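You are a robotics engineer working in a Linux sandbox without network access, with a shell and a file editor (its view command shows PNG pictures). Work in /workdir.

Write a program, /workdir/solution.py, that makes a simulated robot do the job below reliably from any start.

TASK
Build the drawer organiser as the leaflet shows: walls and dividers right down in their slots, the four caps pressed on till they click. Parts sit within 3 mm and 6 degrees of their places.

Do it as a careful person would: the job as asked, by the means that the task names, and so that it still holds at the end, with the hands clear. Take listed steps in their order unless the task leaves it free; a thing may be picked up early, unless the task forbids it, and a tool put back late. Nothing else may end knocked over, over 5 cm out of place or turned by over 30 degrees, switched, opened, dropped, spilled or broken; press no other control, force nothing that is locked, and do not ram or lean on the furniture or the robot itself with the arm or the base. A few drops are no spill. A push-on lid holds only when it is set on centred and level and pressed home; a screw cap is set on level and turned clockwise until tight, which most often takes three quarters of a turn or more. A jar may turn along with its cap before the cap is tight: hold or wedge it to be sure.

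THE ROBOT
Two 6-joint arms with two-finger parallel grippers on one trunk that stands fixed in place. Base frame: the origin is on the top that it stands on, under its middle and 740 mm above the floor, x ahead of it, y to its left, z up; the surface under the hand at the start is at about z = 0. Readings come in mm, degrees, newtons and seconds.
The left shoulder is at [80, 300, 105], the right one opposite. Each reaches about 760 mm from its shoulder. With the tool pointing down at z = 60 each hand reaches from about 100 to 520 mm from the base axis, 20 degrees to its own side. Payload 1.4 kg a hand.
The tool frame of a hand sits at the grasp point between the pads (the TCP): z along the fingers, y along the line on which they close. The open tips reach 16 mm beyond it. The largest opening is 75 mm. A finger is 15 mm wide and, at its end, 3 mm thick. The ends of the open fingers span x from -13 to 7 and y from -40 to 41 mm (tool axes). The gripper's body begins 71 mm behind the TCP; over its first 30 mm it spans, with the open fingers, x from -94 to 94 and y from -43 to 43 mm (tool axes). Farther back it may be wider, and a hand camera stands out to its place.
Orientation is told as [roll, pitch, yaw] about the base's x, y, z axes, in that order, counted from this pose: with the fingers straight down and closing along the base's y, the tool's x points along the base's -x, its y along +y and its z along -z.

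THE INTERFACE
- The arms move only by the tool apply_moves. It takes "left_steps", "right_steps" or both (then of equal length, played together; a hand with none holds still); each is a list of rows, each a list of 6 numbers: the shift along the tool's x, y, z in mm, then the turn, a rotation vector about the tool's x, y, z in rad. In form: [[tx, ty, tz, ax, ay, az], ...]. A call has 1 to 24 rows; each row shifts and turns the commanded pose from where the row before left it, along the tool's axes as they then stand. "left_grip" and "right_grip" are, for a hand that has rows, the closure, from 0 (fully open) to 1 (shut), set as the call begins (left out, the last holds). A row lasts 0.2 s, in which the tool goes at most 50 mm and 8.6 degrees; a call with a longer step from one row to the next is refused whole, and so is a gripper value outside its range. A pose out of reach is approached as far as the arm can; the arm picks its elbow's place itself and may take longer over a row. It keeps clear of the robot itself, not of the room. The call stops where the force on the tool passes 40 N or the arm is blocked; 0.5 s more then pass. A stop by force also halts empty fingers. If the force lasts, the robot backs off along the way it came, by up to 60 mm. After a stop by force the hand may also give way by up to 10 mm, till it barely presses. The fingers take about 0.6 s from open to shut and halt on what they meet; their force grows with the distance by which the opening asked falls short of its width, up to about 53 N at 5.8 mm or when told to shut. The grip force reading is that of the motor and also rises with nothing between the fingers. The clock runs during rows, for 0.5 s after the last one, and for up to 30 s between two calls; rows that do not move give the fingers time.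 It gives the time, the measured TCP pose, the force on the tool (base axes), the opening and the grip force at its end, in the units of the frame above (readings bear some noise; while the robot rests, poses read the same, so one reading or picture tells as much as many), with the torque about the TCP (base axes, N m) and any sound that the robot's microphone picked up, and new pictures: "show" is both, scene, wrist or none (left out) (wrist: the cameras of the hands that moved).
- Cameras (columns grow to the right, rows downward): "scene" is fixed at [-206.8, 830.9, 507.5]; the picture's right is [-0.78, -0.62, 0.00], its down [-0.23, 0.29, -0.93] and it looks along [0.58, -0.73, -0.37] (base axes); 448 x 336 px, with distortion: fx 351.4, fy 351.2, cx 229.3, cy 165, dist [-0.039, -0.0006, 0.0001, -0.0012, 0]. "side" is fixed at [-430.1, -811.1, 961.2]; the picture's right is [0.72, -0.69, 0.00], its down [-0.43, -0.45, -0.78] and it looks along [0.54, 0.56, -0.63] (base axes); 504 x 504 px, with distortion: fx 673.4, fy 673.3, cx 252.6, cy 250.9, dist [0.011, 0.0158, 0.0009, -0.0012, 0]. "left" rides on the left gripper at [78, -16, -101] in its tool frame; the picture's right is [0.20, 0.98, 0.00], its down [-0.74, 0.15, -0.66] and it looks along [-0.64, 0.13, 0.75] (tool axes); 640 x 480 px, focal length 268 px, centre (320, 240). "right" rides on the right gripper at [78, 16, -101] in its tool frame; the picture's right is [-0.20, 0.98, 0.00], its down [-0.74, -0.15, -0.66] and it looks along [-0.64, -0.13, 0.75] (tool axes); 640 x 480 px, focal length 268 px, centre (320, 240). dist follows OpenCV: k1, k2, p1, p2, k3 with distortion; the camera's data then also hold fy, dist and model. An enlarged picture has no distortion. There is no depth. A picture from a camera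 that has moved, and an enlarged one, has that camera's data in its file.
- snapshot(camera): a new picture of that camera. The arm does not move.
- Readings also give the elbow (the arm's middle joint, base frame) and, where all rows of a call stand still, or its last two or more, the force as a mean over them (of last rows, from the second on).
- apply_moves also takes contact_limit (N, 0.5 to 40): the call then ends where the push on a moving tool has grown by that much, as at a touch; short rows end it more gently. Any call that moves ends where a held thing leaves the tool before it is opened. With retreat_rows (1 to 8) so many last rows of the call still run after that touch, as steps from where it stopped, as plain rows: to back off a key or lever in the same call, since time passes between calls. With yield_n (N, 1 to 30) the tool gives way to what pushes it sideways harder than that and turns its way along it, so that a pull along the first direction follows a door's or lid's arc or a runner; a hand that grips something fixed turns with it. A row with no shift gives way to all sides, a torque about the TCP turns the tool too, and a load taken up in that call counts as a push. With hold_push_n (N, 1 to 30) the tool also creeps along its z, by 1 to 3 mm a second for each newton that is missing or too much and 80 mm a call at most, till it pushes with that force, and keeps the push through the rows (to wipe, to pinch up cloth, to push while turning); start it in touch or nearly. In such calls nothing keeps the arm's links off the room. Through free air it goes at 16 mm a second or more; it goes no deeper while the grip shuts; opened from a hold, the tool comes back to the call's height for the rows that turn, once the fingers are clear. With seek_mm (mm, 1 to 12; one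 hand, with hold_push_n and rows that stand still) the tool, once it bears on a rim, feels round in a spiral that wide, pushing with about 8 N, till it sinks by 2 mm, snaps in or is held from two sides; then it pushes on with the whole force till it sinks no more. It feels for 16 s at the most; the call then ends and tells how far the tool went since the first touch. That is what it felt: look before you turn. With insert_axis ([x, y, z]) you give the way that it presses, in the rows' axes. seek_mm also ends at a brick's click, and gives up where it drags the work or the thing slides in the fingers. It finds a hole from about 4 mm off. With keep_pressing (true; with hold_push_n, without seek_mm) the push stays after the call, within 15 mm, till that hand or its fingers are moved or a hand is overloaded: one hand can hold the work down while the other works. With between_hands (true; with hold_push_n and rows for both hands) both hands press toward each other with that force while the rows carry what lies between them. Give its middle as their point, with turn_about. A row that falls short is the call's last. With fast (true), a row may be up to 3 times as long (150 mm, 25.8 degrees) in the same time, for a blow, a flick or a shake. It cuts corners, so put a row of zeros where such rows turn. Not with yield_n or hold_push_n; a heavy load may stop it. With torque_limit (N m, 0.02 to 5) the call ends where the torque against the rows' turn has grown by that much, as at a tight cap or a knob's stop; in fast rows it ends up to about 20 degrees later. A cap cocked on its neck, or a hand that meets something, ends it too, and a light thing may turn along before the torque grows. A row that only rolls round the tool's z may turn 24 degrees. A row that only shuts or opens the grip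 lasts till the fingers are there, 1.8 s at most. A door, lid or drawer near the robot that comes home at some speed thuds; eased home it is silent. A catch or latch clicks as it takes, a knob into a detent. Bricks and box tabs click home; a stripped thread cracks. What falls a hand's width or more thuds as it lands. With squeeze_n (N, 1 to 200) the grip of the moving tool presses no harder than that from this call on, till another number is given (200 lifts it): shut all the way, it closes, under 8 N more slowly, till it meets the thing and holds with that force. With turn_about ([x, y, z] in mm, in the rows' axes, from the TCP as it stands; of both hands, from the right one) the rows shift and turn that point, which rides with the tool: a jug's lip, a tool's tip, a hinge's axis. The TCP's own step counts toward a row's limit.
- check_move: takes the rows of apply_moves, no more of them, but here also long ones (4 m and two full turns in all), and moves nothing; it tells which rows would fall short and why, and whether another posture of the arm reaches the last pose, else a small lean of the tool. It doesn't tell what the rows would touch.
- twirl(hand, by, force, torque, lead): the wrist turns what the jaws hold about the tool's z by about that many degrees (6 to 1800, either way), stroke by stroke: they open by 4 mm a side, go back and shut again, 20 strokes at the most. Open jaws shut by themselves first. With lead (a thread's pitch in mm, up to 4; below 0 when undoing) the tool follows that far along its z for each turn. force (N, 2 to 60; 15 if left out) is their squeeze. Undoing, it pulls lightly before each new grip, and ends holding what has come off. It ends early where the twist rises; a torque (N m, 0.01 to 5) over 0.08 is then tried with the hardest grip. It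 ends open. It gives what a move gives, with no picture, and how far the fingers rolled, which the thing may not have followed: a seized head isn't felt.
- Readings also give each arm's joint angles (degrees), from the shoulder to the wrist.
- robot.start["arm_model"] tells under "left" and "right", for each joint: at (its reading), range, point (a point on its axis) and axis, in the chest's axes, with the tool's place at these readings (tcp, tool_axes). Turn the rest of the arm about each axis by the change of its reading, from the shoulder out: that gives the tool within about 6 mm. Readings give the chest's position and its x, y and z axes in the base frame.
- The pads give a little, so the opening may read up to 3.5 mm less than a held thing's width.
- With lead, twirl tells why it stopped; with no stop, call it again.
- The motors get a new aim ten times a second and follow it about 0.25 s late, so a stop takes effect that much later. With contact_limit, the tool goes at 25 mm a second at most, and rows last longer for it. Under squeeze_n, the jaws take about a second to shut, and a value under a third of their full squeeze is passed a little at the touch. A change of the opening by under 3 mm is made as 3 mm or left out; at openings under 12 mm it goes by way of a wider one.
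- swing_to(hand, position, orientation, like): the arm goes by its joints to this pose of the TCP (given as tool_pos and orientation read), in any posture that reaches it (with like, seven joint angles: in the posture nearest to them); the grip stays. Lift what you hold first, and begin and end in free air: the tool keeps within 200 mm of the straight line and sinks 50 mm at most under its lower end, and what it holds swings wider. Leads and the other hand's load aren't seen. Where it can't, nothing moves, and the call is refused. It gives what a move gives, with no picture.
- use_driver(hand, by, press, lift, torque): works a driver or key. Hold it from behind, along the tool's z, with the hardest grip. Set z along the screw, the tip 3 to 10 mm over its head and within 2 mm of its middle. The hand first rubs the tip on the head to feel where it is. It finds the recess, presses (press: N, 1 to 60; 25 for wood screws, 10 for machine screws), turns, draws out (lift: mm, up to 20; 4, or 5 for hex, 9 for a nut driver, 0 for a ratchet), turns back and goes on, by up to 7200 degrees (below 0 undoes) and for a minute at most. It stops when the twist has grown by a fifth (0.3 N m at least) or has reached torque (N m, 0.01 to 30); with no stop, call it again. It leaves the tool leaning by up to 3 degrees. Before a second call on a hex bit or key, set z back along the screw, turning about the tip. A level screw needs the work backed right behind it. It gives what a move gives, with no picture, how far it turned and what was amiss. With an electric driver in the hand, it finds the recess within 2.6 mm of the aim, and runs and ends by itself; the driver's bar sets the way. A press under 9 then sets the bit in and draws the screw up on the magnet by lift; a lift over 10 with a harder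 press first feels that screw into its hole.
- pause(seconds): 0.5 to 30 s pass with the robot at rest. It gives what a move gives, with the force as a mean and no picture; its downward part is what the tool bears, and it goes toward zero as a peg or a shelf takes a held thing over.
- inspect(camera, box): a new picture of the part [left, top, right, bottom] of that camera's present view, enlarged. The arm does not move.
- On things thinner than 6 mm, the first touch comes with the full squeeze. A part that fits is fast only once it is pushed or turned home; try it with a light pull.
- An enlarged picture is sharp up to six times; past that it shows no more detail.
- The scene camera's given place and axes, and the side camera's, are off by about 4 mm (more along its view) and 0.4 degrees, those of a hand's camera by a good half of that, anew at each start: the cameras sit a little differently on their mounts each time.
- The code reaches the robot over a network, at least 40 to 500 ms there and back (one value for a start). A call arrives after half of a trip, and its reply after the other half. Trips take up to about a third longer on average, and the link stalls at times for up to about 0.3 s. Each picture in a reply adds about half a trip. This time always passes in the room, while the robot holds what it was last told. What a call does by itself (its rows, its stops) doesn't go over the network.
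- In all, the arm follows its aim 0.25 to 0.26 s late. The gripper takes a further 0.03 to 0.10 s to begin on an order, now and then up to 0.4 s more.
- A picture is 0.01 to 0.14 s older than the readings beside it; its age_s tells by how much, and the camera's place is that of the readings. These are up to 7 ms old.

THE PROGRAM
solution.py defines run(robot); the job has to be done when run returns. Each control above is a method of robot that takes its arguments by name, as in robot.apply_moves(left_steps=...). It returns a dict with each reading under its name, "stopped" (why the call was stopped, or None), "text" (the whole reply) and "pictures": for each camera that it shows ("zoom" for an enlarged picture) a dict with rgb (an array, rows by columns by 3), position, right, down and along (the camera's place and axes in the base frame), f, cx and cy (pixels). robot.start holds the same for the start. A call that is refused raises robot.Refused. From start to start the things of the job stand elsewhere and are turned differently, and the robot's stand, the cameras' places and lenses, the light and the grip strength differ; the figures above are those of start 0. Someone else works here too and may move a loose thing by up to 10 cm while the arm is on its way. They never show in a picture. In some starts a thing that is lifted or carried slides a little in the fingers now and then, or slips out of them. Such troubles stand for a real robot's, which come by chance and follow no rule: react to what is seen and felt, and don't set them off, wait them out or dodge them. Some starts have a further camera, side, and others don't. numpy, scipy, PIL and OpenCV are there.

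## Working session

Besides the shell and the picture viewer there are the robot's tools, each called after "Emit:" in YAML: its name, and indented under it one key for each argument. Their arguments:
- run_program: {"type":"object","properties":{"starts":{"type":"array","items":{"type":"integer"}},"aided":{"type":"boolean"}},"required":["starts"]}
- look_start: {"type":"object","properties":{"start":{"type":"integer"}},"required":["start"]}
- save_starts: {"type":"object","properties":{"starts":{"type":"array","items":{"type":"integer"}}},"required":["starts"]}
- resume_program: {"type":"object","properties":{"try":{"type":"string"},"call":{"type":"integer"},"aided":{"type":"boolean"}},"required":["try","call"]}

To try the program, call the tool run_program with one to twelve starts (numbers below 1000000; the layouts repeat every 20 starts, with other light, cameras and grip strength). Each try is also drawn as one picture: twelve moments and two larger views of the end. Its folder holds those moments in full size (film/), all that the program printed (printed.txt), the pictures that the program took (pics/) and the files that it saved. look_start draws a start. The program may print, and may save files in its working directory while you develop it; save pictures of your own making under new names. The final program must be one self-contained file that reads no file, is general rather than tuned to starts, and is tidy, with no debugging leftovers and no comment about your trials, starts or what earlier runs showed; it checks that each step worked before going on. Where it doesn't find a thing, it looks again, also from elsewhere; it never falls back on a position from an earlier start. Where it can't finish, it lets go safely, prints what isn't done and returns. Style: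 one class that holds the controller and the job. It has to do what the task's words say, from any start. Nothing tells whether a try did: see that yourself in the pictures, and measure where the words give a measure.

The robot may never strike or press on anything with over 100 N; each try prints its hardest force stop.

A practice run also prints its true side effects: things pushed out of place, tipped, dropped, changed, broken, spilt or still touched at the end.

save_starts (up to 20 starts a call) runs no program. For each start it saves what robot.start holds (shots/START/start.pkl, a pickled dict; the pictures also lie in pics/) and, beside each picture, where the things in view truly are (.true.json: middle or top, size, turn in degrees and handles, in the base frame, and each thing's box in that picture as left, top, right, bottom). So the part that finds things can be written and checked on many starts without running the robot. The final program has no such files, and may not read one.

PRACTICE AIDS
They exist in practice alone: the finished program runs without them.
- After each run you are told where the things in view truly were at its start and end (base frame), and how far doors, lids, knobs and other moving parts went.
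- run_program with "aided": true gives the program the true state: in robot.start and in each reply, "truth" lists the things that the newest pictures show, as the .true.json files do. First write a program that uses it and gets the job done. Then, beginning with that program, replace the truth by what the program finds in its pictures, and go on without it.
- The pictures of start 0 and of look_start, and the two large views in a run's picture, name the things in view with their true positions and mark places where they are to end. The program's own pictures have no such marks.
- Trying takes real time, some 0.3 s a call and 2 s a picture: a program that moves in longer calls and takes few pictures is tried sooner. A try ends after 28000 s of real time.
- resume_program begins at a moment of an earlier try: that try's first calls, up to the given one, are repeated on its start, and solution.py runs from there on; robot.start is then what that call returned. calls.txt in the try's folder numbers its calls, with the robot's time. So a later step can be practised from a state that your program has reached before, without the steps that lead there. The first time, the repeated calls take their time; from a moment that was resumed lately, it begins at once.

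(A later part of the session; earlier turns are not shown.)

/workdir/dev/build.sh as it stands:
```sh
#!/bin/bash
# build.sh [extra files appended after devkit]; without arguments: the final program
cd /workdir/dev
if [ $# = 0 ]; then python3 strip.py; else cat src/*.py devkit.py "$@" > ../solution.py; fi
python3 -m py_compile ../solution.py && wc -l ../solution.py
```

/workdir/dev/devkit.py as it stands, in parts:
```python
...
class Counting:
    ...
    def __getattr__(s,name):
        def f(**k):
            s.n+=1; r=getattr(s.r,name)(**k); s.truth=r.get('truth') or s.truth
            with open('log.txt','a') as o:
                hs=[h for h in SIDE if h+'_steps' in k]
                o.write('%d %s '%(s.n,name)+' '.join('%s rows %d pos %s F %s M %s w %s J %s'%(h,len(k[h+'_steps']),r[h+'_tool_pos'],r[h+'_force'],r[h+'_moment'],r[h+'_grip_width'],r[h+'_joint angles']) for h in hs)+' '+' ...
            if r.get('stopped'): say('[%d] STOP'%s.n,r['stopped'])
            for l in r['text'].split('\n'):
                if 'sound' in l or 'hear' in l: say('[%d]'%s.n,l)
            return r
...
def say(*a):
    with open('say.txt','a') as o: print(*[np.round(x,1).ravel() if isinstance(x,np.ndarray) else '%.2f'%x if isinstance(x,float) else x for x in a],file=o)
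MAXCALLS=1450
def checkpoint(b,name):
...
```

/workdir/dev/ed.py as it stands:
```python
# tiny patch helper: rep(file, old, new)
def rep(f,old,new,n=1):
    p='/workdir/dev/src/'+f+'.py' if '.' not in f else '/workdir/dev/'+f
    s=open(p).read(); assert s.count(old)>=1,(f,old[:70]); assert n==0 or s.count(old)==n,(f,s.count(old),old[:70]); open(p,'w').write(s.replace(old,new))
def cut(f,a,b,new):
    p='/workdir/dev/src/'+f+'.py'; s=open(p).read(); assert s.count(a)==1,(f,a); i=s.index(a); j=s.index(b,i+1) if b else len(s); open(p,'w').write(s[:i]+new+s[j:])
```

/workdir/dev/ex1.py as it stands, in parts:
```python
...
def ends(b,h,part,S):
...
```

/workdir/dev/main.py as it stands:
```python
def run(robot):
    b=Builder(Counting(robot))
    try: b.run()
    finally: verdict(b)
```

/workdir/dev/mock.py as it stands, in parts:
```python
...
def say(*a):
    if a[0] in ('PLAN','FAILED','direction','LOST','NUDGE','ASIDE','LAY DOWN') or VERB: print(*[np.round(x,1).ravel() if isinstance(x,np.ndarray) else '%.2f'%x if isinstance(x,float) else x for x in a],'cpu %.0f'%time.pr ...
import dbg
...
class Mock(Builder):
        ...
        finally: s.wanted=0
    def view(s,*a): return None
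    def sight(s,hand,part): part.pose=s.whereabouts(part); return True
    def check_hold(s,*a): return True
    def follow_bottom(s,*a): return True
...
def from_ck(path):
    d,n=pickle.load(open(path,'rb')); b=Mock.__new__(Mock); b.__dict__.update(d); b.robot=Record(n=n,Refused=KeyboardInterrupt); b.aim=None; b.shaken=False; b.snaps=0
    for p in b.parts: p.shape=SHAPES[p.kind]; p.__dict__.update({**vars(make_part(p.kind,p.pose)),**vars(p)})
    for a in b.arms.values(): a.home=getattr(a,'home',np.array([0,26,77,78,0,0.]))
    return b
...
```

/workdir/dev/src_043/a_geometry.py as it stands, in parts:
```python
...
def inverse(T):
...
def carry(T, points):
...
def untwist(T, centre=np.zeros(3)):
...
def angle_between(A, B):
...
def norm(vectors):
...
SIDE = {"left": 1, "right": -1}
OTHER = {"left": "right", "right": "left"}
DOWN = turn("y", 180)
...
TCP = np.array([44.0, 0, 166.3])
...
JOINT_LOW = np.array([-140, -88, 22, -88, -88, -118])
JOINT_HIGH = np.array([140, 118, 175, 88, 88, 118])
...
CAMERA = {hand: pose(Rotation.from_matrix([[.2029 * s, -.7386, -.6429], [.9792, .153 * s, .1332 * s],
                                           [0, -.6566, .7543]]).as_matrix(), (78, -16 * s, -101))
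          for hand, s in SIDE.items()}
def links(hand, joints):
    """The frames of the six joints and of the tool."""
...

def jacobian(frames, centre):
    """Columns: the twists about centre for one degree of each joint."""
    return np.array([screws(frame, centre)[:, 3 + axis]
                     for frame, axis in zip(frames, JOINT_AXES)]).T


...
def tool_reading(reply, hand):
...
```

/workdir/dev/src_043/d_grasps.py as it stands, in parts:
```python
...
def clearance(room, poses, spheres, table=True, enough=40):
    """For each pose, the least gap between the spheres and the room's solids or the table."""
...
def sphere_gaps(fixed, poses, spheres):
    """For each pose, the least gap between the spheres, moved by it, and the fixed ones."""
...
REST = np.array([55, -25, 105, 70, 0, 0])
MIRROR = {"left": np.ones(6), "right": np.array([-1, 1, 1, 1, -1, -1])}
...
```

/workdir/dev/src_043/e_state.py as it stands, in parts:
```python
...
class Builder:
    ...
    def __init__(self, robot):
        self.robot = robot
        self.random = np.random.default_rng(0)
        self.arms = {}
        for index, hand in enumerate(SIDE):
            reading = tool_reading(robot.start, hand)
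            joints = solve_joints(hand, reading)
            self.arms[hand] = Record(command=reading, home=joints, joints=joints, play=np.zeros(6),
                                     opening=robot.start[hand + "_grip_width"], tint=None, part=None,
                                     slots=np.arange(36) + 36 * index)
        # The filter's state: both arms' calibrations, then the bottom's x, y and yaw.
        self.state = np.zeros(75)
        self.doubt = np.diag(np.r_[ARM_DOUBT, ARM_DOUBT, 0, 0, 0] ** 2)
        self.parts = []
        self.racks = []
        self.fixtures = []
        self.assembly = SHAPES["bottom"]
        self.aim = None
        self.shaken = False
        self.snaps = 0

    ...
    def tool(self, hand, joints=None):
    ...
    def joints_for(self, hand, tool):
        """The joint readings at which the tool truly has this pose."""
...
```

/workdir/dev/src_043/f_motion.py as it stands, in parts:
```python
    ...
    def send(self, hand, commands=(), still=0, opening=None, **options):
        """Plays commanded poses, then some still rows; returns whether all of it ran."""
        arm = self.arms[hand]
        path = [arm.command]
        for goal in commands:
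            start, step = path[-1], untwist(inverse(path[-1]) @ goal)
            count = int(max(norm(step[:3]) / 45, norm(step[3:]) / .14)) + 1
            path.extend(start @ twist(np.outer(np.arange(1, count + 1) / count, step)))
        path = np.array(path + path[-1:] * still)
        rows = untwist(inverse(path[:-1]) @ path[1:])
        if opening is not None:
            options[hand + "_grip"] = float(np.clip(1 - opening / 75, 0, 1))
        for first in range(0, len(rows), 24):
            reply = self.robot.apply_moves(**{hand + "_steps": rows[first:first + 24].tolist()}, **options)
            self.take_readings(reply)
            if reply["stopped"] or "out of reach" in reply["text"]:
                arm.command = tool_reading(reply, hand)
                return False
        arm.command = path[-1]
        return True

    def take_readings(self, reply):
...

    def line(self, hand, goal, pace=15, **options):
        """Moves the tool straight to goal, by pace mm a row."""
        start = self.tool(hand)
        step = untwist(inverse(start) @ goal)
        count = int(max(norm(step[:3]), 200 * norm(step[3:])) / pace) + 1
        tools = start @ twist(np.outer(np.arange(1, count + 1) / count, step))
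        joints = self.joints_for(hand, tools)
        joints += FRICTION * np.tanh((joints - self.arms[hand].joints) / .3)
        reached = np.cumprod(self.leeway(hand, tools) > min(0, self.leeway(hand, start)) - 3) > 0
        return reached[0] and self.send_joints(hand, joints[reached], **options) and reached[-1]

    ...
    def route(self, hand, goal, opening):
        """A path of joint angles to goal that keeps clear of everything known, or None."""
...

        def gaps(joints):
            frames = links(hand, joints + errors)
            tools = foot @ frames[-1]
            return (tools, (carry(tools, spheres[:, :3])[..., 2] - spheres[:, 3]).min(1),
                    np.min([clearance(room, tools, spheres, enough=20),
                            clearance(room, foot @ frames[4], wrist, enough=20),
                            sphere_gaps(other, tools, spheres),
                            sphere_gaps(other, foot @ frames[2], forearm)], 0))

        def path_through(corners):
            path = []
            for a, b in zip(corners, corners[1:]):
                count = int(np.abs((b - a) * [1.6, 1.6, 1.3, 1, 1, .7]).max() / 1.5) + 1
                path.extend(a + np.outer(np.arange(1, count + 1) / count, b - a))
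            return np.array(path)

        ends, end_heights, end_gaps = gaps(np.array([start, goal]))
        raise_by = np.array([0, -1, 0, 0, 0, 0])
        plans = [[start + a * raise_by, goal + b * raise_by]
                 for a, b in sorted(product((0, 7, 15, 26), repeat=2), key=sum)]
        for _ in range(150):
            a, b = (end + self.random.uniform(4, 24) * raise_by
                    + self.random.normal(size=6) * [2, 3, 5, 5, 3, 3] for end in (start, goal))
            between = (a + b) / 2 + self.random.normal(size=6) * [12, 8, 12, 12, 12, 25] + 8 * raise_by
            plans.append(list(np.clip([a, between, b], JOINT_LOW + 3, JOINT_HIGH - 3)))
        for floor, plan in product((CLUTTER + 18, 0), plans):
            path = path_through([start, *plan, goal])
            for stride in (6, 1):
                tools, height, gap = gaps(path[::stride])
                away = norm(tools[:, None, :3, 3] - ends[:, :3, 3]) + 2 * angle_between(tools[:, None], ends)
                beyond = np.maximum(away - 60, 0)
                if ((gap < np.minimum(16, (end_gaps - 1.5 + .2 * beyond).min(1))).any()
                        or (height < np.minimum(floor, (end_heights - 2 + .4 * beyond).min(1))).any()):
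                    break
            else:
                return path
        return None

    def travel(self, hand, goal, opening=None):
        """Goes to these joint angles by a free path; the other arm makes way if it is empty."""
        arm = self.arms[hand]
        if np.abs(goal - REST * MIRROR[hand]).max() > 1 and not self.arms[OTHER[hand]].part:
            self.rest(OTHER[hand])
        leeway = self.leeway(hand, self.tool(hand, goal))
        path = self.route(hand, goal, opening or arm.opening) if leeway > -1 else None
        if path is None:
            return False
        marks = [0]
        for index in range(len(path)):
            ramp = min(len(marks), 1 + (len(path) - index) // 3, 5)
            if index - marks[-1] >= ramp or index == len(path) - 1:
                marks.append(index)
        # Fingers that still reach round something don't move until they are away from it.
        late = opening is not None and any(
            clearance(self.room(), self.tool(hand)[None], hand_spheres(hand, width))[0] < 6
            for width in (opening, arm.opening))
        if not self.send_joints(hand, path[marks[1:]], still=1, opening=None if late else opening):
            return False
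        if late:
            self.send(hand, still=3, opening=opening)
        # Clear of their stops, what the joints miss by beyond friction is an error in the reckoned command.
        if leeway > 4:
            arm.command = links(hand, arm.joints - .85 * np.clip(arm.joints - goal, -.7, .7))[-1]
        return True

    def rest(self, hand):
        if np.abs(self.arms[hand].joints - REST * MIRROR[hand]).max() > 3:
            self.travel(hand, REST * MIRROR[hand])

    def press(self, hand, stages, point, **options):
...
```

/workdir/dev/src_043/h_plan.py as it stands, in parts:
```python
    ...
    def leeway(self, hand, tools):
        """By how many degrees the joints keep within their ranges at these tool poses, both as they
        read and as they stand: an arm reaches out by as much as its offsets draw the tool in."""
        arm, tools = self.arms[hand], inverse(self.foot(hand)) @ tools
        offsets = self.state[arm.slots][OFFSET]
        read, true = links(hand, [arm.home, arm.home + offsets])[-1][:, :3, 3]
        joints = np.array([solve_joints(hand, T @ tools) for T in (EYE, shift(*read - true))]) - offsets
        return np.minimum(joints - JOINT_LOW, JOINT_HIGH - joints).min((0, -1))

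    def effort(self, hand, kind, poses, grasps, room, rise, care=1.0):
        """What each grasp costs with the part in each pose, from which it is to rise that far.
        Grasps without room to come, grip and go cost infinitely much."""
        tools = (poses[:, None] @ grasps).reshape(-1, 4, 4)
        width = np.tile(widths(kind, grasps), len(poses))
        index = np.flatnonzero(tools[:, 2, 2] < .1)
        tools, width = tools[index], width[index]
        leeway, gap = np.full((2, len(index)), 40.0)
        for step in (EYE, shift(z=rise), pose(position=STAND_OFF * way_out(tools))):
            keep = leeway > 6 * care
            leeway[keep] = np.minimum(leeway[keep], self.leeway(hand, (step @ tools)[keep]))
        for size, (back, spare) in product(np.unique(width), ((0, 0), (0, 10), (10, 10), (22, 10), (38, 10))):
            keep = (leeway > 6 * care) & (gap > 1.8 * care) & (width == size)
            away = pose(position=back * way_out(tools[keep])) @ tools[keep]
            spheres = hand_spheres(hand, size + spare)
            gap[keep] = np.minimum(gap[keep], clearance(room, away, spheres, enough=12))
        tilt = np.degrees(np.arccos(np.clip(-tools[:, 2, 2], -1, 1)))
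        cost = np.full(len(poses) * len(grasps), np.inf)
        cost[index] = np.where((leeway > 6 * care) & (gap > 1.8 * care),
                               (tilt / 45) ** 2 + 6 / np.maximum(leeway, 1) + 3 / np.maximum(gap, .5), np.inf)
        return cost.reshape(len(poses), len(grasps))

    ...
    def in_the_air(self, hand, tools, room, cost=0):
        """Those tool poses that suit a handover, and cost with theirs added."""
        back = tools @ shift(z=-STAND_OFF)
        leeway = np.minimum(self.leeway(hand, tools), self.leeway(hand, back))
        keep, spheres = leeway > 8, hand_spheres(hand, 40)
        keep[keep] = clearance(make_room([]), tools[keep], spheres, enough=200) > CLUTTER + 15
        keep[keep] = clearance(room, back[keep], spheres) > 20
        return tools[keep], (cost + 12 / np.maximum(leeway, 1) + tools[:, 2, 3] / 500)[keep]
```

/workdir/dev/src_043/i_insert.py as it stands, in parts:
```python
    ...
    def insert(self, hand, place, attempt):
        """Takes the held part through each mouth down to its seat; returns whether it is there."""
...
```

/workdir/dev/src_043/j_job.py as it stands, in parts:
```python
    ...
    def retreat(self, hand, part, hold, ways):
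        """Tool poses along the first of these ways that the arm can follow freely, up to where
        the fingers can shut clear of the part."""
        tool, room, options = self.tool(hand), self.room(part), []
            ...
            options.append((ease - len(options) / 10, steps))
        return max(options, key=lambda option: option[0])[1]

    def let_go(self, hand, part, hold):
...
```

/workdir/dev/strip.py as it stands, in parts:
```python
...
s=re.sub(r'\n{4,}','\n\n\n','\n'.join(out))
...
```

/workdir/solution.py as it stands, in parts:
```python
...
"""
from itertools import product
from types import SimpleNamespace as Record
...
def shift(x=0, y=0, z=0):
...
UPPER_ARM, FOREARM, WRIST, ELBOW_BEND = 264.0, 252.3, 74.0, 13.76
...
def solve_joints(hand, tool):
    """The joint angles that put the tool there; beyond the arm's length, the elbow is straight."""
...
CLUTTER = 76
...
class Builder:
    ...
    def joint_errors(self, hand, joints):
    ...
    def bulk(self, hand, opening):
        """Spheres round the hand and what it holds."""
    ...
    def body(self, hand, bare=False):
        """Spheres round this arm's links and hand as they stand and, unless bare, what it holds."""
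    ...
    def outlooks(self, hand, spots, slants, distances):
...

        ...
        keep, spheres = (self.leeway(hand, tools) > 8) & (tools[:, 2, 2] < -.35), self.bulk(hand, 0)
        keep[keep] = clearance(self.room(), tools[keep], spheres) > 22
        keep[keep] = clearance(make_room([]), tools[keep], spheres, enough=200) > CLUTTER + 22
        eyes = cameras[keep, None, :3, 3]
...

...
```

```bash
cd /workdir/dev; cat > /tmp/p.py <<'EOF'
import sys; sys.path.insert(0,'/workdir/dev')
from ed import *
rep('a_geometry','''def jacobian(frames, centre):''','''def unfolded(hand, tools):
    """How far the hand keeps its wrist from over the arm's foot and its camera from the shoulder."""
    points = carry(tools, np.array([-TCP, CAMERA[hand][:3, 3]])) - [60, 300 * SIDE[hand], 105]
    return np.minimum(norm(points[..., 0, :2]) - 35, norm(points[..., 1, :]) - 88)


def jacobian(frames, centre):''')
rep('h_plan','''        return np.minimum(joints - JOINT_LOW, JOINT_HIGH - joints).min((0, -1))
''','''        return np.minimum(np.minimum(joints - JOINT_LOW, JOINT_HIGH - joints).min((0, -1)),
                          unfolded(hand, tools) / 3)

    def dread(self, hand, tools):
        """What these tool poses cost for being like those that the hand failed to get to."""
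        return sum(2 * np.exp(-(norm(tools[:, :3, 3] - T[:3, 3]) / 90) ** 2
                              - (angle_between(tools, T) / 25) ** 2) for T in self.arms[hand].setbacks)
''')
rep('h_plan','''        cost[index] = np.where((leeway > 6 * care) & (gap > 1.8 * care),
                               (tilt / 45) ** 2 + 6 / np.maximum(leeway, 1) + 3 / np.maximum(gap, .5), np.inf)
''','''        cost[index] = (np.where((leeway > 6 * care) & (gap > 1.8 * care), self.dread(hand, tools), np.inf)
                       + (tilt / 45) ** 2 + 6 / np.maximum(leeway, 1) + 3 / np.maximum(gap, .5))
''')
rep('h_plan','''        return tools[keep], (cost + 12 / np.maximum(leeway, 1) + tools[:, 2, 3] / 500)[keep]''',
'''        cost = (cost + 12 / np.maximum(leeway, 1) + tools[:, 2, 3] / 500)[keep]
        return tools[keep], cost + self.dread(hand, tools[keep])''')
rep('e_state','''                                     slots=np.arange(36) + 36 * index)''','''                                     slots=np.arange(36) + 36 * index, setbacks=[])''')
rep('f_motion','''            self.take_readings(reply)
            if reply["stopped"] or "out of reach" in reply["text"]:
                arm.command = tool_reading(reply, hand)
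                return False
''','''            self.take_readings(reply)
            short = "out of reach" in reply["text"]
            arm.setbacks += [self.tool(hand)] * short
            if short or reply["stopped"]:
                arm.command = tool_reading(reply, hand)
                return False
''')
rep('f_motion','''    def line(self, hand, goal''','''    def allowed(self, hand, joints):
        """Whether the robot, which keeps clear of itself, would follow this path of joint angles."""
        marks = np.linspace(0, len(joints) - 1, min(len(joints), 24)).round().astype(int)
        path = np.vstack([[self.arms[hand].command], links(hand, joints[marks])[-1]])
        try:
            reply = self.robot.check_move(**{hand + "_steps": untwist(inverse(path[:-1]) @ path[1:]).tolist()})
        except self.robot.Refused:
            return False
        return "fall short" not in reply["text"]

    def line(self, hand, goal''')
cut('f_motion','''        def gaps(joints):''','''        def path_through''','''        def gaps(joints):
            frames = links(hand, joints + errors)
            tools = foot @ frames[-1]
            return tools, np.c_[
                (carry(tools, spheres[:, :3])[..., 2] - spheres[:, 3]).min(1),
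                np.minimum(clearance(room, tools, spheres, enough=20),
                           clearance(room, foot @ frames[4], wrist, enough=20)),
                np.minimum(sphere_gaps(other, tools, spheres), sphere_gaps(other, foot @ frames[2], forearm)),
                unfolded(hand, frames[-1])]

''')
rep('f_motion','''        ends, end_heights, end_gaps = gaps(np.array([start, goal]))
        raise_by = np.array([0, -1, 0, 0, 0, 0])
''','''        ends, end_gaps = gaps(np.array([start, goal]))
        raise_by, refusals = np.array([0, -1, 0, 0, 0, 0]), 0
''')
cut('f_motion','''            for stride in (6, 1):''','''    def travel(self''','''            for stride in (6, 1):
                tools, gap = gaps(path[::stride])
                away = norm(tools[:, None, :3, 3] - ends[:, :3, 3]) + 2 * angle_between(tools[:, None], ends)
                # Near its ends, a path may be as tight as they are.
                tight = end_gaps - 1.5 + np.maximum(away - 60, 0)[..., None] * [.4, .2, .2, .2]
                if (gap < np.minimum([floor, 16, 16, 10], tight.min(1))).any():
                    break
            else:
                if self.allowed(hand, path):
                    return path
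                refusals += 1
                if refusals > 30:
                    break
        say("NO ROUTE", self.robot.n, hand, refusals, start, goal, end_gaps)
        return None

''')
rep('f_motion','''        arm = self.arms[hand]
        if np.abs(goal - REST * MIRROR[hand]).max() > 1 and not self.arms[OTHER[hand]].part:
            self.rest(OTHER[hand])
        leeway = self.leeway(hand, self.tool(hand, goal))
        path = self.route(hand, goal, opening or arm.opening) if leeway > -1 else None
        if path is None:
            return False
''','''        arm, other = self.arms[hand], OTHER[hand]
        if np.abs(goal - REST * MIRROR[hand]).max() > 1 and not self.arms[other].part:
            if not self.rest(other) and self.rest(hand):
                self.rest(other)
        leeway = self.leeway(hand, self.tool(hand, goal))
        path = self.route(hand, goal, opening or arm.opening) if leeway > -1 else None
        if path is None:
            arm.setbacks.append(self.tool(hand, goal))
            return False
''')
rep('f_motion','''        if np.abs(self.arms[hand].joints - REST * MIRROR[hand]).max() > 3:
            self.travel(hand, REST * MIRROR[hand])
''','''        """Takes the arm out of the way; returns whether it is."""
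        goal = REST * MIRROR[hand]
        return np.abs(self.arms[hand].joints - goal).max() < 3 or self.travel(hand, goal)
''')
rep('j_job','''        return max(options, key=lambda option: option[0])[1]
''','''        options = [steps for _, steps in sorted(options, key=lambda option: -option[0])]
        return next((steps for steps in options if self.allowed(hand, self.joints_for(hand, steps))), options[0])
''')
EOF
python3 /tmp/p.py; sed -n '/def route/,/def press/p' src/f_motion.py
```

```text
    def route(self, hand, goal, opening):
        """A path of joint angles to goal that keeps clear of everything known, or None."""
        start, room, other = self.arms[hand].joints, self.room(), self.body(OTHER[hand])
        spheres = self.bulk(hand, max(opening, self.arms[hand].opening))
        errors, foot = self.joint_errors(hand, goal), self.foot(hand)
        wrist = np.array([(0, 0, z, 45) for z in (0, 40, 80)])
        forearm = np.array([(0, 0, z, 42) for z in np.linspace(0, FOREARM, 7)])

        def gaps(joints):
            frames = links(hand, joints + errors)
            tools = foot @ frames[-1]
            return tools, np.c_[
                (carry(tools, spheres[:, :3])[..., 2] - spheres[:, 3]).min(1),
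                np.minimum(clearance(room, tools, spheres, enough=20),
                           clearance(room, foot @ frames[4], wrist, enough=20)),
                np.minimum(sphere_gaps(other, tools, spheres), sphere_gaps(other, foot @ frames[2], forearm)),
                unfolded(hand, frames[-1])]

        def path_through(corners):
            path = []
            for a, b in zip(corners, corners[1:]):
                count = int(np.abs((b - a) * [1.6, 1.6, 1.3, 1, 1, .7]).max() / 1.5) + 1
                path.extend(a + np.outer(np.arange(1, count + 1) / count, b - a))

        ends, end_gaps = gaps(np.array([start, goal]))
        raise_by, refusals = np.array([0, -1, 0, 0, 0, 0]), 0
        plans = [[start + a * raise_by, goal + b * raise_by]
                 for a, b in sorted(product((0, 7, 15, 26), repeat=2), key=sum)]
        for _ in range(150):
            a, b = (end + self.random.uniform(4, 24) * raise_by
                    + self.random.normal(size=6) * [2, 3, 5, 5, 3, 3] for end in (start, goal))
            between = (a + b) / 2 + self.random.normal(size=6) * [12, 8, 12, 12, 12, 25] + 8 * raise_by
            plans.append(list(np.clip([a, between, b], JOINT_LOW + 3, JOINT_HIGH - 3)))
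        for floor, plan in product((CLUTTER + 18, 0), plans):
            path = path_through([start, *plan, goal])
            for stride in (6, 1):
                tools, gap = gaps(path[::stride])
                away = norm(tools[:, None, :3, 3] - ends[:, :3, 3]) + 2 * angle_between(tools[:, None], ends)
                # Near its ends, a path may be as tight as they are.
                tight = end_gaps - 1.5 + np.maximum(away - 60, 0)[..., None] * [.4, .2, .2, .2]
                if (gap < np.minimum([floor, 16, 16, 10], tight.min(1))).any():
                    break
            else:
                if self.allowed(hand, path):
                    return path
                refusals += 1
                if refusals > 30:
                    break
        say("NO ROUTE", self.robot.n, hand, refusals, start, goal, end_gaps)
        return None

    def travel(self, hand, goal, opening=None):
        """Goes to these joint angles by a free path; the other arm makes way if it is empty."""
        arm, other = self.arms[hand], OTHER[hand]
        if np.abs(goal - REST * MIRROR[hand]).max() > 1 and not self.arms[other].part:
            if not self.rest(other) and self.rest(hand):
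                self.rest(other)
        leeway = self.leeway(hand, self.tool(hand, goal))
        path = self.route(hand, goal, opening or arm.opening) if leeway > -1 else None
        if path is None:
            arm.setbacks.append(self.tool(hand, goal))
            return False
        marks = [0]
        for index in range(len(path)):
            ramp = min(len(marks), 1 + (len(path) - index) // 3, 5)
            if index - marks[-1] >= ramp or index == len(path) - 1:
                marks.append(index)
        # Fingers that still reach round something don't move until they are away from it.
        late = opening is not None and any(
            clearance(self.room(), self.tool(hand)[None], hand_spheres(hand, width))[0] < 6
            for width in (opening, arm.opening))
        if not self.send_joints(hand, path[marks[1:]], still=1, opening=None if late else opening):
            return False
        if late:
            self.send(hand, still=3, opening=opening)
        # Clear of their stops, what the joints miss by beyond friction is an error in the reckoned command.
        if leeway > 4:
            arm.command = links(hand, arm.joints - .85 * np.clip(arm.joints - goal, -.7, .7))[-1]
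        return True

    def rest(self, hand):
        """Takes the arm out of the way; returns whether it is."""
        goal = REST * MIRROR[hand]
        return np.abs(self.arms[hand].joints - goal).max() < 3 or self.travel(hand, goal)

    def press(self, hand, stages, point, **options):
```

```bash
cd /workdir/dev; cat > /tmp/p.py <<'EOF'
import sys; sys.path.insert(0,'/workdir/dev')
from ed import *
rep('f_motion','''        marks = np.linspace(0, len(joints) - 1, min(len(joints), 24)).round().astype(int)
        path = np.vstack([[self.arms[hand].command], links(hand, joints[marks])[-1]])
        try:
            reply = self.robot.check_move(**{hand + "_steps": untwist(inverse(path[:-1]) @ path[1:]).tolist()})
        except self.robot.Refused:
            return False
        return "fall short" not in reply["text"]
''','''        marks = joints[::-max(2, len(joints) // 24 + 1)][::-1]
        path = np.vstack([[self.arms[hand].command], links(hand, marks)[-1]])
        rows = untwist(inverse(path[:-1]) @ path[1:]).tolist()
        try:
            return "fall short" not in self.robot.check_move(**{hand + "_steps": rows})["text"]
        except self.robot.Refused:
            return False
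''')
rep('f_motion','''        for _ in range(150):
            a, b = (end + self.random.uniform(4, 24) * raise_by
                    + self.random.normal(size=6) * [2, 3, 5, 5, 3, 3] for end in (start, goal))
''','''        for scatter in self.random.uniform(1, 3, 150):
            a, b = (end + self.random.uniform(4, 24) * raise_by
                    + self.random.normal(size=6) * [2, 3, 5, 5, 3, 3] * scatter for end in (start, goal))
''')
rep('f_motion','''                if self.allowed(hand, path):
                    return path
                refusals += 1
                if refusals > 30:
                    break
''','''                if self.allowed(hand, path):
                    if refusals: say("REROUTED", self.robot.n, hand, refusals)  # dev
                    return path
                refusals += 1
                if refusals > 40:
                    break
''')
rep('h_plan','''        return sum(2 * np.exp(-(norm(tools[:, :3, 3] - T[:3, 3]) / 90) ** 2
                              - (angle_between(tools, T) / 25) ** 2) for T in self.arms[hand].setbacks)
''','''        return sum(2 * np.exp(-(norm(tools[:, :3, 3] - T[:3, 3]) / 90) ** 2
                              - (angle_between(tools, T) / 25) ** 2) for T in self.arms[hand].setbacks[-20:])
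''')
rep('j_job','''        options = [steps for _, steps in sorted(options, key=lambda option: -option[0])]
        return next((steps for steps in options if self.allowed(hand, self.joints_for(hand, steps))), options[0])
''','''        ranked = [steps for _, steps in sorted(options, key=lambda option: -option[0])]
        return next((steps for steps in ranked[:3] if self.allowed(hand, self.joints_for(hand, steps))),
                    ranked[0])
''')
rep('devkit.py','''            s.n+=1; r=getattr(s.r,name)(**k); s.truth=r.get('truth') or s.truth
''','''            s.n+=1; r=getattr(s.r,name)(**k); s.truth=r.get('truth') or s.truth
            if name=='check_move':
                open('log.txt','a').write('%d check %s\\n'%(s.n,r['text'][:150])); return r
''')
rep('devkit.py','MAXCALLS=1450','MAXCALLS=1900')
rep('main.py','''    try: b.run()''','''    b.random=np.random.default_rng(int(os.getcwd().split('start')[-1]))
    try: b.run()''')
rep('mock.py',"'LAY DOWN')","'LAY DOWN','NO ROUTE')")
rep('mock.py',"    def view(s,*a): return None\n","    def view(s,*a): return None\n    def allowed(s,*a): return True\n")
rep('mock.py',"    for a in b.arms.values(): a.home=","    for a in b.arms.values(): a.setbacks=[]; a.home=")
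rep('mock.py',"    b.run()","    b.random=np.random.default_rng(int(os.environ.get('SEED',0))); b.run()")
EOF
python3 /tmp/p.py; ./build.sh && python3 lint.py; ls ../runs | cut -d_ -f1 | uniq | tr '\n' ' '; ls -d ../runs/04[13]_*/ck_postpost.pkl ../runs/03[678]_*/ck_postpost.pkl | wc -l
```

```text
2436 ../solution.py
unused globals {'_', 'run', 'make_grasps'}
unused attrs {None, '__init__'}
unknown self attrs set()
002 003 004 005 006 007 008 009 010 011 012 013 014 015 016 017 018 019 020 021 022 023 024 025 026 027 028 029 030 031 032 033 034 035 036 037 038 039 040 041 042 043 044 045 48
```

```bash
cd /workdir/dev; time SEED=1 N=8 ./mockall.sh 043_ 2>&1 | cut -c1-200
```

```text
== 043_start231 34 moves
PLAN 235 post loose [369. 220. 22.] -> [-123. 88.] left hand over 14.59 cpu 8
PLAN 263 post loose [365. 276. 27.] -> [123. 88.] left hand over 13.57 cpu 13
The organiser is built.
== 043_start232 32 moves
PLAN 251 post loose [343. 335. 28.] -> [-123. -88.] left set down 8.88 cpu 13
Stopped: 'NoneType' object has no attribute 'pose'
Not done: cap
== 043_start234 36 moves
NUDGE 168.11 [-45.3 -4.6 0. ] 55.49 54.00 54.02 cpu 3
PLAN 426 cap loose [467. 258. 20.] -> [-123. 88.] left set down 9.49 cpu 27
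PLAN 496 cap loose [470. 134. 19.] -> [123. 88.] left set down 9.45 cpu 34
The organiser is built.
== 043_start237 35 moves
NUDGE 168.11 [-45.3 -4.6 0. ] 56.49 54.00 54.77 cpu 3
PLAN 215 post loose [388. 199. 13.] -> [123. -88.] left set down 8.46 cpu 17
PLAN 247 post loose [439. 458. 31.] -> [123. 88.] left hand over 11.13 cpu 22
NUDGE 18.09 [-24.2 -10.8 0. ] 36.45 35.80 36.55 cpu 33
The organiser is built.
== 043_start238 38 moves
NUDGE 168.11 [-40.1 -12.9 0. ] 52.15 51.08 52.18 cpu 4
PLAN 196 post loose [441. 409. 21.] -> [123. 88.] left set down 6.39 cpu 16
PLAN 229 post loose [427. 154. 13.] -> [123. -88.] left hand over 12.92 cpu 24
PLAN 447 cap loose [444. 343. 20.] -> [-123. 88.] left set down 9.65 cpu 35
PLAN 488 cap loose [519. 301. 17.] -> [123. -88.] left hand over 15.66 cpu 43
The organiser is built.
== 043_start240 33 moves
PLAN 384 cap loose [449. 290. 19.] -> [123. -88.] left put 7.99 cpu 9
PLAN 429 cap loose [498. 161. 13.] -> [-123. 88.] left hand over 16.03 cpu 13
The organiser is built.
== 043_start244 36 moves
PLAN 217 post loose [375. 22. 23.] -> [123. -88.] left hand over 10.90 cpu 33
NO ROUTE 218 left 0 [-101.4 29.7 67.3 76.9 42.1 78.8] [-42.3 24.4 87.5 46.6 -3.2 -18.5] [119.4 8. 36.6 330.7 4
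FAILED cpu 34
PLAN 218 post loose [375. 22. 23.] -> [123. -88.] right hand over 11.53 cpu 38
NO ROUTE 218 left 0 [-101.4 29.7 67.3 76.9 42.1 78.8] [55. -25. 105. 70. 0. 0.] [121.5 7.5 36.9 330.7 200.9 20
NO ROUTE 218 left 0 [-101.4 29.7 67.3 76.9 42.1 78.8] [55. -25. 105. 70. 0. 0.] [121.5 7.5 36.9 330.7 200.9 20
NO ROUTE 225 left 0 [-101.4 29.7 67.3 76.9 42.1 78.8] [55. -25. 105. 70. 0. 0.] [121.5 7.5 42.7 330.7 200.9 20
The organiser is built.
== 043_start247 35 moves
ASIDE 161 cap [524.6 194.3 8.4] 3.16 cpu 1
PLAN 244 long wall loose [286. 352. 9.] -> [0. -88.] left hand over 13.95 cpu 15
NO ROUTE 253 right 0 [-55. -25. 105. 70. 0. 0.] [63.2 -3.6 139.7 -31.1 -37.8 56.9] [193.8 20. 378.3 98.4 118.4
FAILED cpu 20
PLAN 315 short wall loose [332. -208. 9.] -> [123. 0.] right hand over 13.73 cpu 22
PLAN 434 cap loose [493. 365. 18.] -> [-123. -88.] left put 6.10 cpu 28
The organiser is built.
== 043_start248 37 moves
PLAN 210 short wall loose [295. -363. 9.] -> [-123. 0.] right hand over 15.82 cpu 6
PLAN 400 cap loose [502. 299. 20.] -> [-123. 88.] left set down 8.77 cpu 19
PLAN 464 cap loose [489. 60. 9.] -> [123. 88.] left hand over 23.95 cpu 31
The organiser is built.
== 043_start249 35 moves
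PLAN 199 post loose [394. 292. 19.] -> [123. 88.] left set down 6.42 cpu 14
PLAN 229 post loose [461. 95. 12.] -> [-123. -88.] left hand over 10.98 cpu 23
PLAN 444 cap loose [460. 294. 20.] -> [123. 88.] left put 7.30 cpu 35
The organiser is built.
real	3m2.981s
user	5m48.044s
sys	0m4.278s
```

```bash
grep "NO ROUTE" /tmp/mock_043_start24[47].txt | sed 's/  */ /g' | cut -c1-260; cd /workdir
```

```text
/tmp/mock_043_start244.txt:NO ROUTE 209 left 0 [ 55. -25. 105. 70. -0. -0.] [-87.3 20.4 91.5 14.2 35. 28.5] [200.3 20. 430.2 101.3 108.6 -9.6 37.4 351.2] cpu 27
/tmp/mock_043_start244.txt:NO ROUTE 218 left 0 [-101.4 29.7 67.3 76.9 42.1 78.8] [-42.3 24.4 87.5 46.6 -3.2 -18.5] [119.4 8. 36.6 330.7 49.8 20. 329.6 230.7] cpu 34
/tmp/mock_043_start244.txt:NO ROUTE 218 left 0 [-101.4 29.7 67.3 76.9 42.1 78.8] [ 55. -25. 105. 70. 0. 0.] [121.5 7.5 36.9 330.7 200.9 20. 363.4 101.3] cpu 39
/tmp/mock_043_start244.txt:NO ROUTE 218 left 0 [-101.4 29.7 67.3 76.9 42.1 78.8] [ 55. -25. 105. 70. 0. 0.] [121.5 7.5 36.9 330.7 200.9 20. 363.4 101.3] cpu 41
/tmp/mock_043_start244.txt:NO ROUTE 225 left 0 [-101.4 29.7 67.3 76.9 42.1 78.8] [ 55. -25. 105. 70. 0. 0.] [121.5 7.5 42.7 330.7 200.9 20. 326. 101.3] cpu 44
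/tmp/mock_043_start247.txt:NO ROUTE 253 right 0 [-55. -25. 105. 70. 0. 0.] [ 63.2 -3.6 139.7 -31.1 -37.8 56.9] [193.8 20. 378.3 98.4 118.4 20. 4.8 197.1] cpu 20
```

View /workdir/start0/pics/000_side.png

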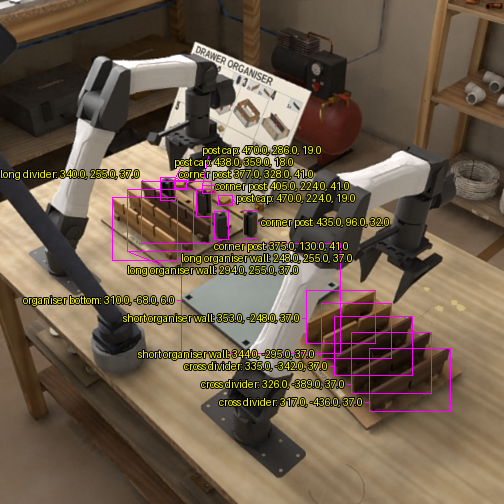

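```bash
cd /workdir/dev; cat > /tmp/p.py <<'EOF'
import sys; sys.path.insert(0,'/workdir/dev')
from ed import *
cut('f_motion','''    def route(self, hand, goal, opening):''','''    def travel(self''','''    def ways(self, hand, goal):
        """Paths of joint angles to goal, the plainest first: they leave and arrive from above or
        along the fingers, go back by the way that the arm came, or make random detours."""
        arm, raised = self.arms[hand], np.outer((0, 7, 15, 26), [0, -1, 0, 0, 0, 0])
        starts, goals = (np.vstack([end + raised, solve_joints(hand, links(hand, end)[-1] @ shift(z=(-50, -110)))])
                         for end in (arm.joints, goal))
        plans = [[starts[a], goals[b]] for a, b in sorted(product(range(6), repeat=2), key=sum)]
        plans += [[*arm.way_back, end] for end in goals]
        for scatter in self.random.uniform(1, 3, 150):
            a, b = (self.random.choice(ends[1:]) + self.random.normal(size=6) * [2, 3, 5, 5, 3, 3] * scatter
                    for ends in (starts, goals))
            plans.append([a, (a + b) / 2 + self.random.normal(size=6) * [12, 8, 12, 12, 12, 25] + raised[1], b])
        for plan in plans:
            path = [arm.joints]
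            for corner in (*np.clip(plan, JOINT_LOW, JOINT_HIGH), goal):
                step = corner - path[-1]
                count = int(np.abs(step * [1.6, 1.6, 1.3, 1, 1, .7]).max() / 1.5) + 1
                path.extend(path[-1] + np.outer(np.arange(1, count + 1) / count, step))
            yield np.array(path[1:])

    def route(self, hand, goal, opening):
        """A path to goal that keeps clear of everything known and that the robot allows, or None."""
        start, room, other = self.arms[hand].joints, self.room(), self.body(OTHER[hand])
        spheres = self.bulk(hand, max(opening, self.arms[hand].opening))
        errors, foot = self.joint_errors(hand, goal), self.foot(hand)
        wrist = np.array([(0, 0, z, 45) for z in (0, 40, 80)])
        forearm = np.array([(0, 0, z, 42) for z in np.linspace(0, FOREARM, 7)])

        def gaps(joints):
            frames = links(hand, joints + errors)
            tools = foot @ frames[-1]
            return tools, np.c_[
                (carry(tools, spheres[:, :3])[..., 2] - spheres[:, 3]).min(1),
                np.minimum(clearance(room, tools, spheres, enough=20),
                           clearance(room, foot @ frames[4], wrist, enough=20)),
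                np.minimum(sphere_gaps(other, tools, spheres), sphere_gaps(other, foot @ frames[2], forearm)),
                unfolded(hand, frames[-1])]

        def free(path, floor):
            """Near its ends, a path may be as tight as they are."""
            tools, gap = gaps(path)
            away = norm(tools[:, None, :3, 3] - ends[:, :3, 3]) + 2 * angle_between(tools[:, None], ends)
            tight = end_gaps - 1.5 + np.maximum(away - 60, 0)[..., None] * [.4, .2, .2, .2]
            return (gap >= np.minimum([floor, 16, 16, 10], tight.min(1))).all()

        ends, end_gaps = gaps(np.array([start, goal]))
        paths = (path for floor in (CLUTTER + 18, 0) for path in self.ways(hand, goal)
                 if free(path[::6], floor) and free(path, floor))
        path = next((path for path in islice(paths, 60) if self.allowed(hand, path)), None)
        if path is None: say("NO ROUTE", self.robot.n, hand, start, goal, end_gaps)  # dev
        return path

''')
rep('a_geometry','from itertools import product','from itertools import islice, product')
rep('f_motion','''        marks = [0]
        for index in range(len(path)):''','''        arm.way_back, marks = path[:len(path) // 2:-8], [0]
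        for index in range(len(path)):''')
rep('e_state','setbacks=[])','setbacks=[], way_back=[])')
rep('g_look','''        keep[keep] = clearance(self.room(), tools[keep], spheres) > 22
''','''        keep &= carry(tools, -TCP[None])[:, 0, 0] > 100
        keep[keep] = clearance(self.room(), tools[keep], spheres) > 22
''')
rep('mock.py',"a.setbacks=[];","a.setbacks=[]; a.way_back=[];")
EOF
python3 /tmp/p.py; ./build.sh && python3 lint.py; awk 'length>110{print FILENAME": "FNR": "length}' ../solution.py; time SEED=2 N=8 ./mockall.sh 043_ 2>&1 | grep -v "^PLAN\|^NUDGE\|^ASIDE" | cut -c1-200
```

```text
2437 ../solution.py
unused globals {'_', 'make_grasps', 'run'}
unused attrs {None, '__init__'}
unknown self attrs set()
../solution.py: 1289: 115
../solution.py: 1296: 112
== 043_start231 34 moves
The organiser is built.
== 043_start232 32 moves
Stopped: 'NoneType' object has no attribute 'pose'
Not done: cap
== 043_start234 34 moves
The organiser is built.
== 043_start237 35 moves
The organiser is built.
== 043_start238 36 moves
The organiser is built.
== 043_start240 33 moves
The organiser is built.
== 043_start244 35 moves
The organiser is built.
== 043_start247 34 moves
The organiser is built.
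== 043_start248 37 moves
The organiser is built.
== 043_start249 35 moves
The organiser is built.
real	3m1.943s
user	5m37.758s
sys	0m3.137s
```

```bash
cd /workdir/dev; cat > /tmp/p.py <<'EOF'
import sys; sys.path.insert(0,'/workdir/dev')
from ed import *
rep('f_motion','''        arm, raised = self.arms[hand], np.outer((0, 7, 15, 26), [0, -1, 0, 0, 0, 0])
        starts, goals = (np.vstack([end + raised, solve_joints(hand, links(hand, end)[-1] @ shift(z=(-50, -110)))])
''','''        arm, raised, back = self.arms[hand], np.outer((0, 7, 15, 26), -np.eye(6)[1]), shift(z=(-50, -110))
        starts, goals = (np.vstack([end + raised, solve_joints(hand, links(hand, end)[-1] @ back)])
''')
rep('f_motion','''            plans.append([a, (a + b) / 2 + self.random.normal(size=6) * [12, 8, 12, 12, 12, 25] + raised[1], b])
''','''            between = (a + b) / 2 + self.random.normal(size=6) * [12, 8, 12, 12, 12, 25] + raised[1]
            plans.append([a, between, b])
''')
rep('f_motion','''        if path is None: say("NO ROUTE"''','''        if path is None: say("NO ROUTE"''')
EOF
python3 /tmp/p.py; ./build.sh && python3 lint.py; awk 'length>110{print FILENAME": "FNR": "length}' ../solution.py; ./build.sh main.py; cat > rs.sh <<'EOF'
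#!/bin/bash
# rs.sh RUN : one line per try of a dev run
cd /workdir/runs
for d in $1_start*; do
  s=$d/say.txt
  echo "$d | $(head -c 120 $d/printed.txt | tr '\n' ' ') | calls $(tail -1 $d/log.txt | cut -d' ' -f1) chk $(grep -c '^[0-9]* check' $d/log.txt) ref $(grep -c 'fall short' $d/log.txt) oor $(grep -c 'out of reach' $d/log.txt) | $(grep -o '^NO ROUTE\|^LOST\|^NUDGE\|^ASIDE\|^LAY DOWN\|^CAME ALONG\|^UNSEATED\|^HIGH\|^NO PLATE\|STOP\|^TRACE' $s | sort | uniq -c | tr -s ' ' | tr '\n' ',')"
done
EOF
chmod +x rs.sh
```

```text
2438 ../solution.py
unused globals {'_', 'run', 'make_grasps'}
unused attrs {None, '__init__'}
unknown self attrs set()
2548 ../solution.py
```

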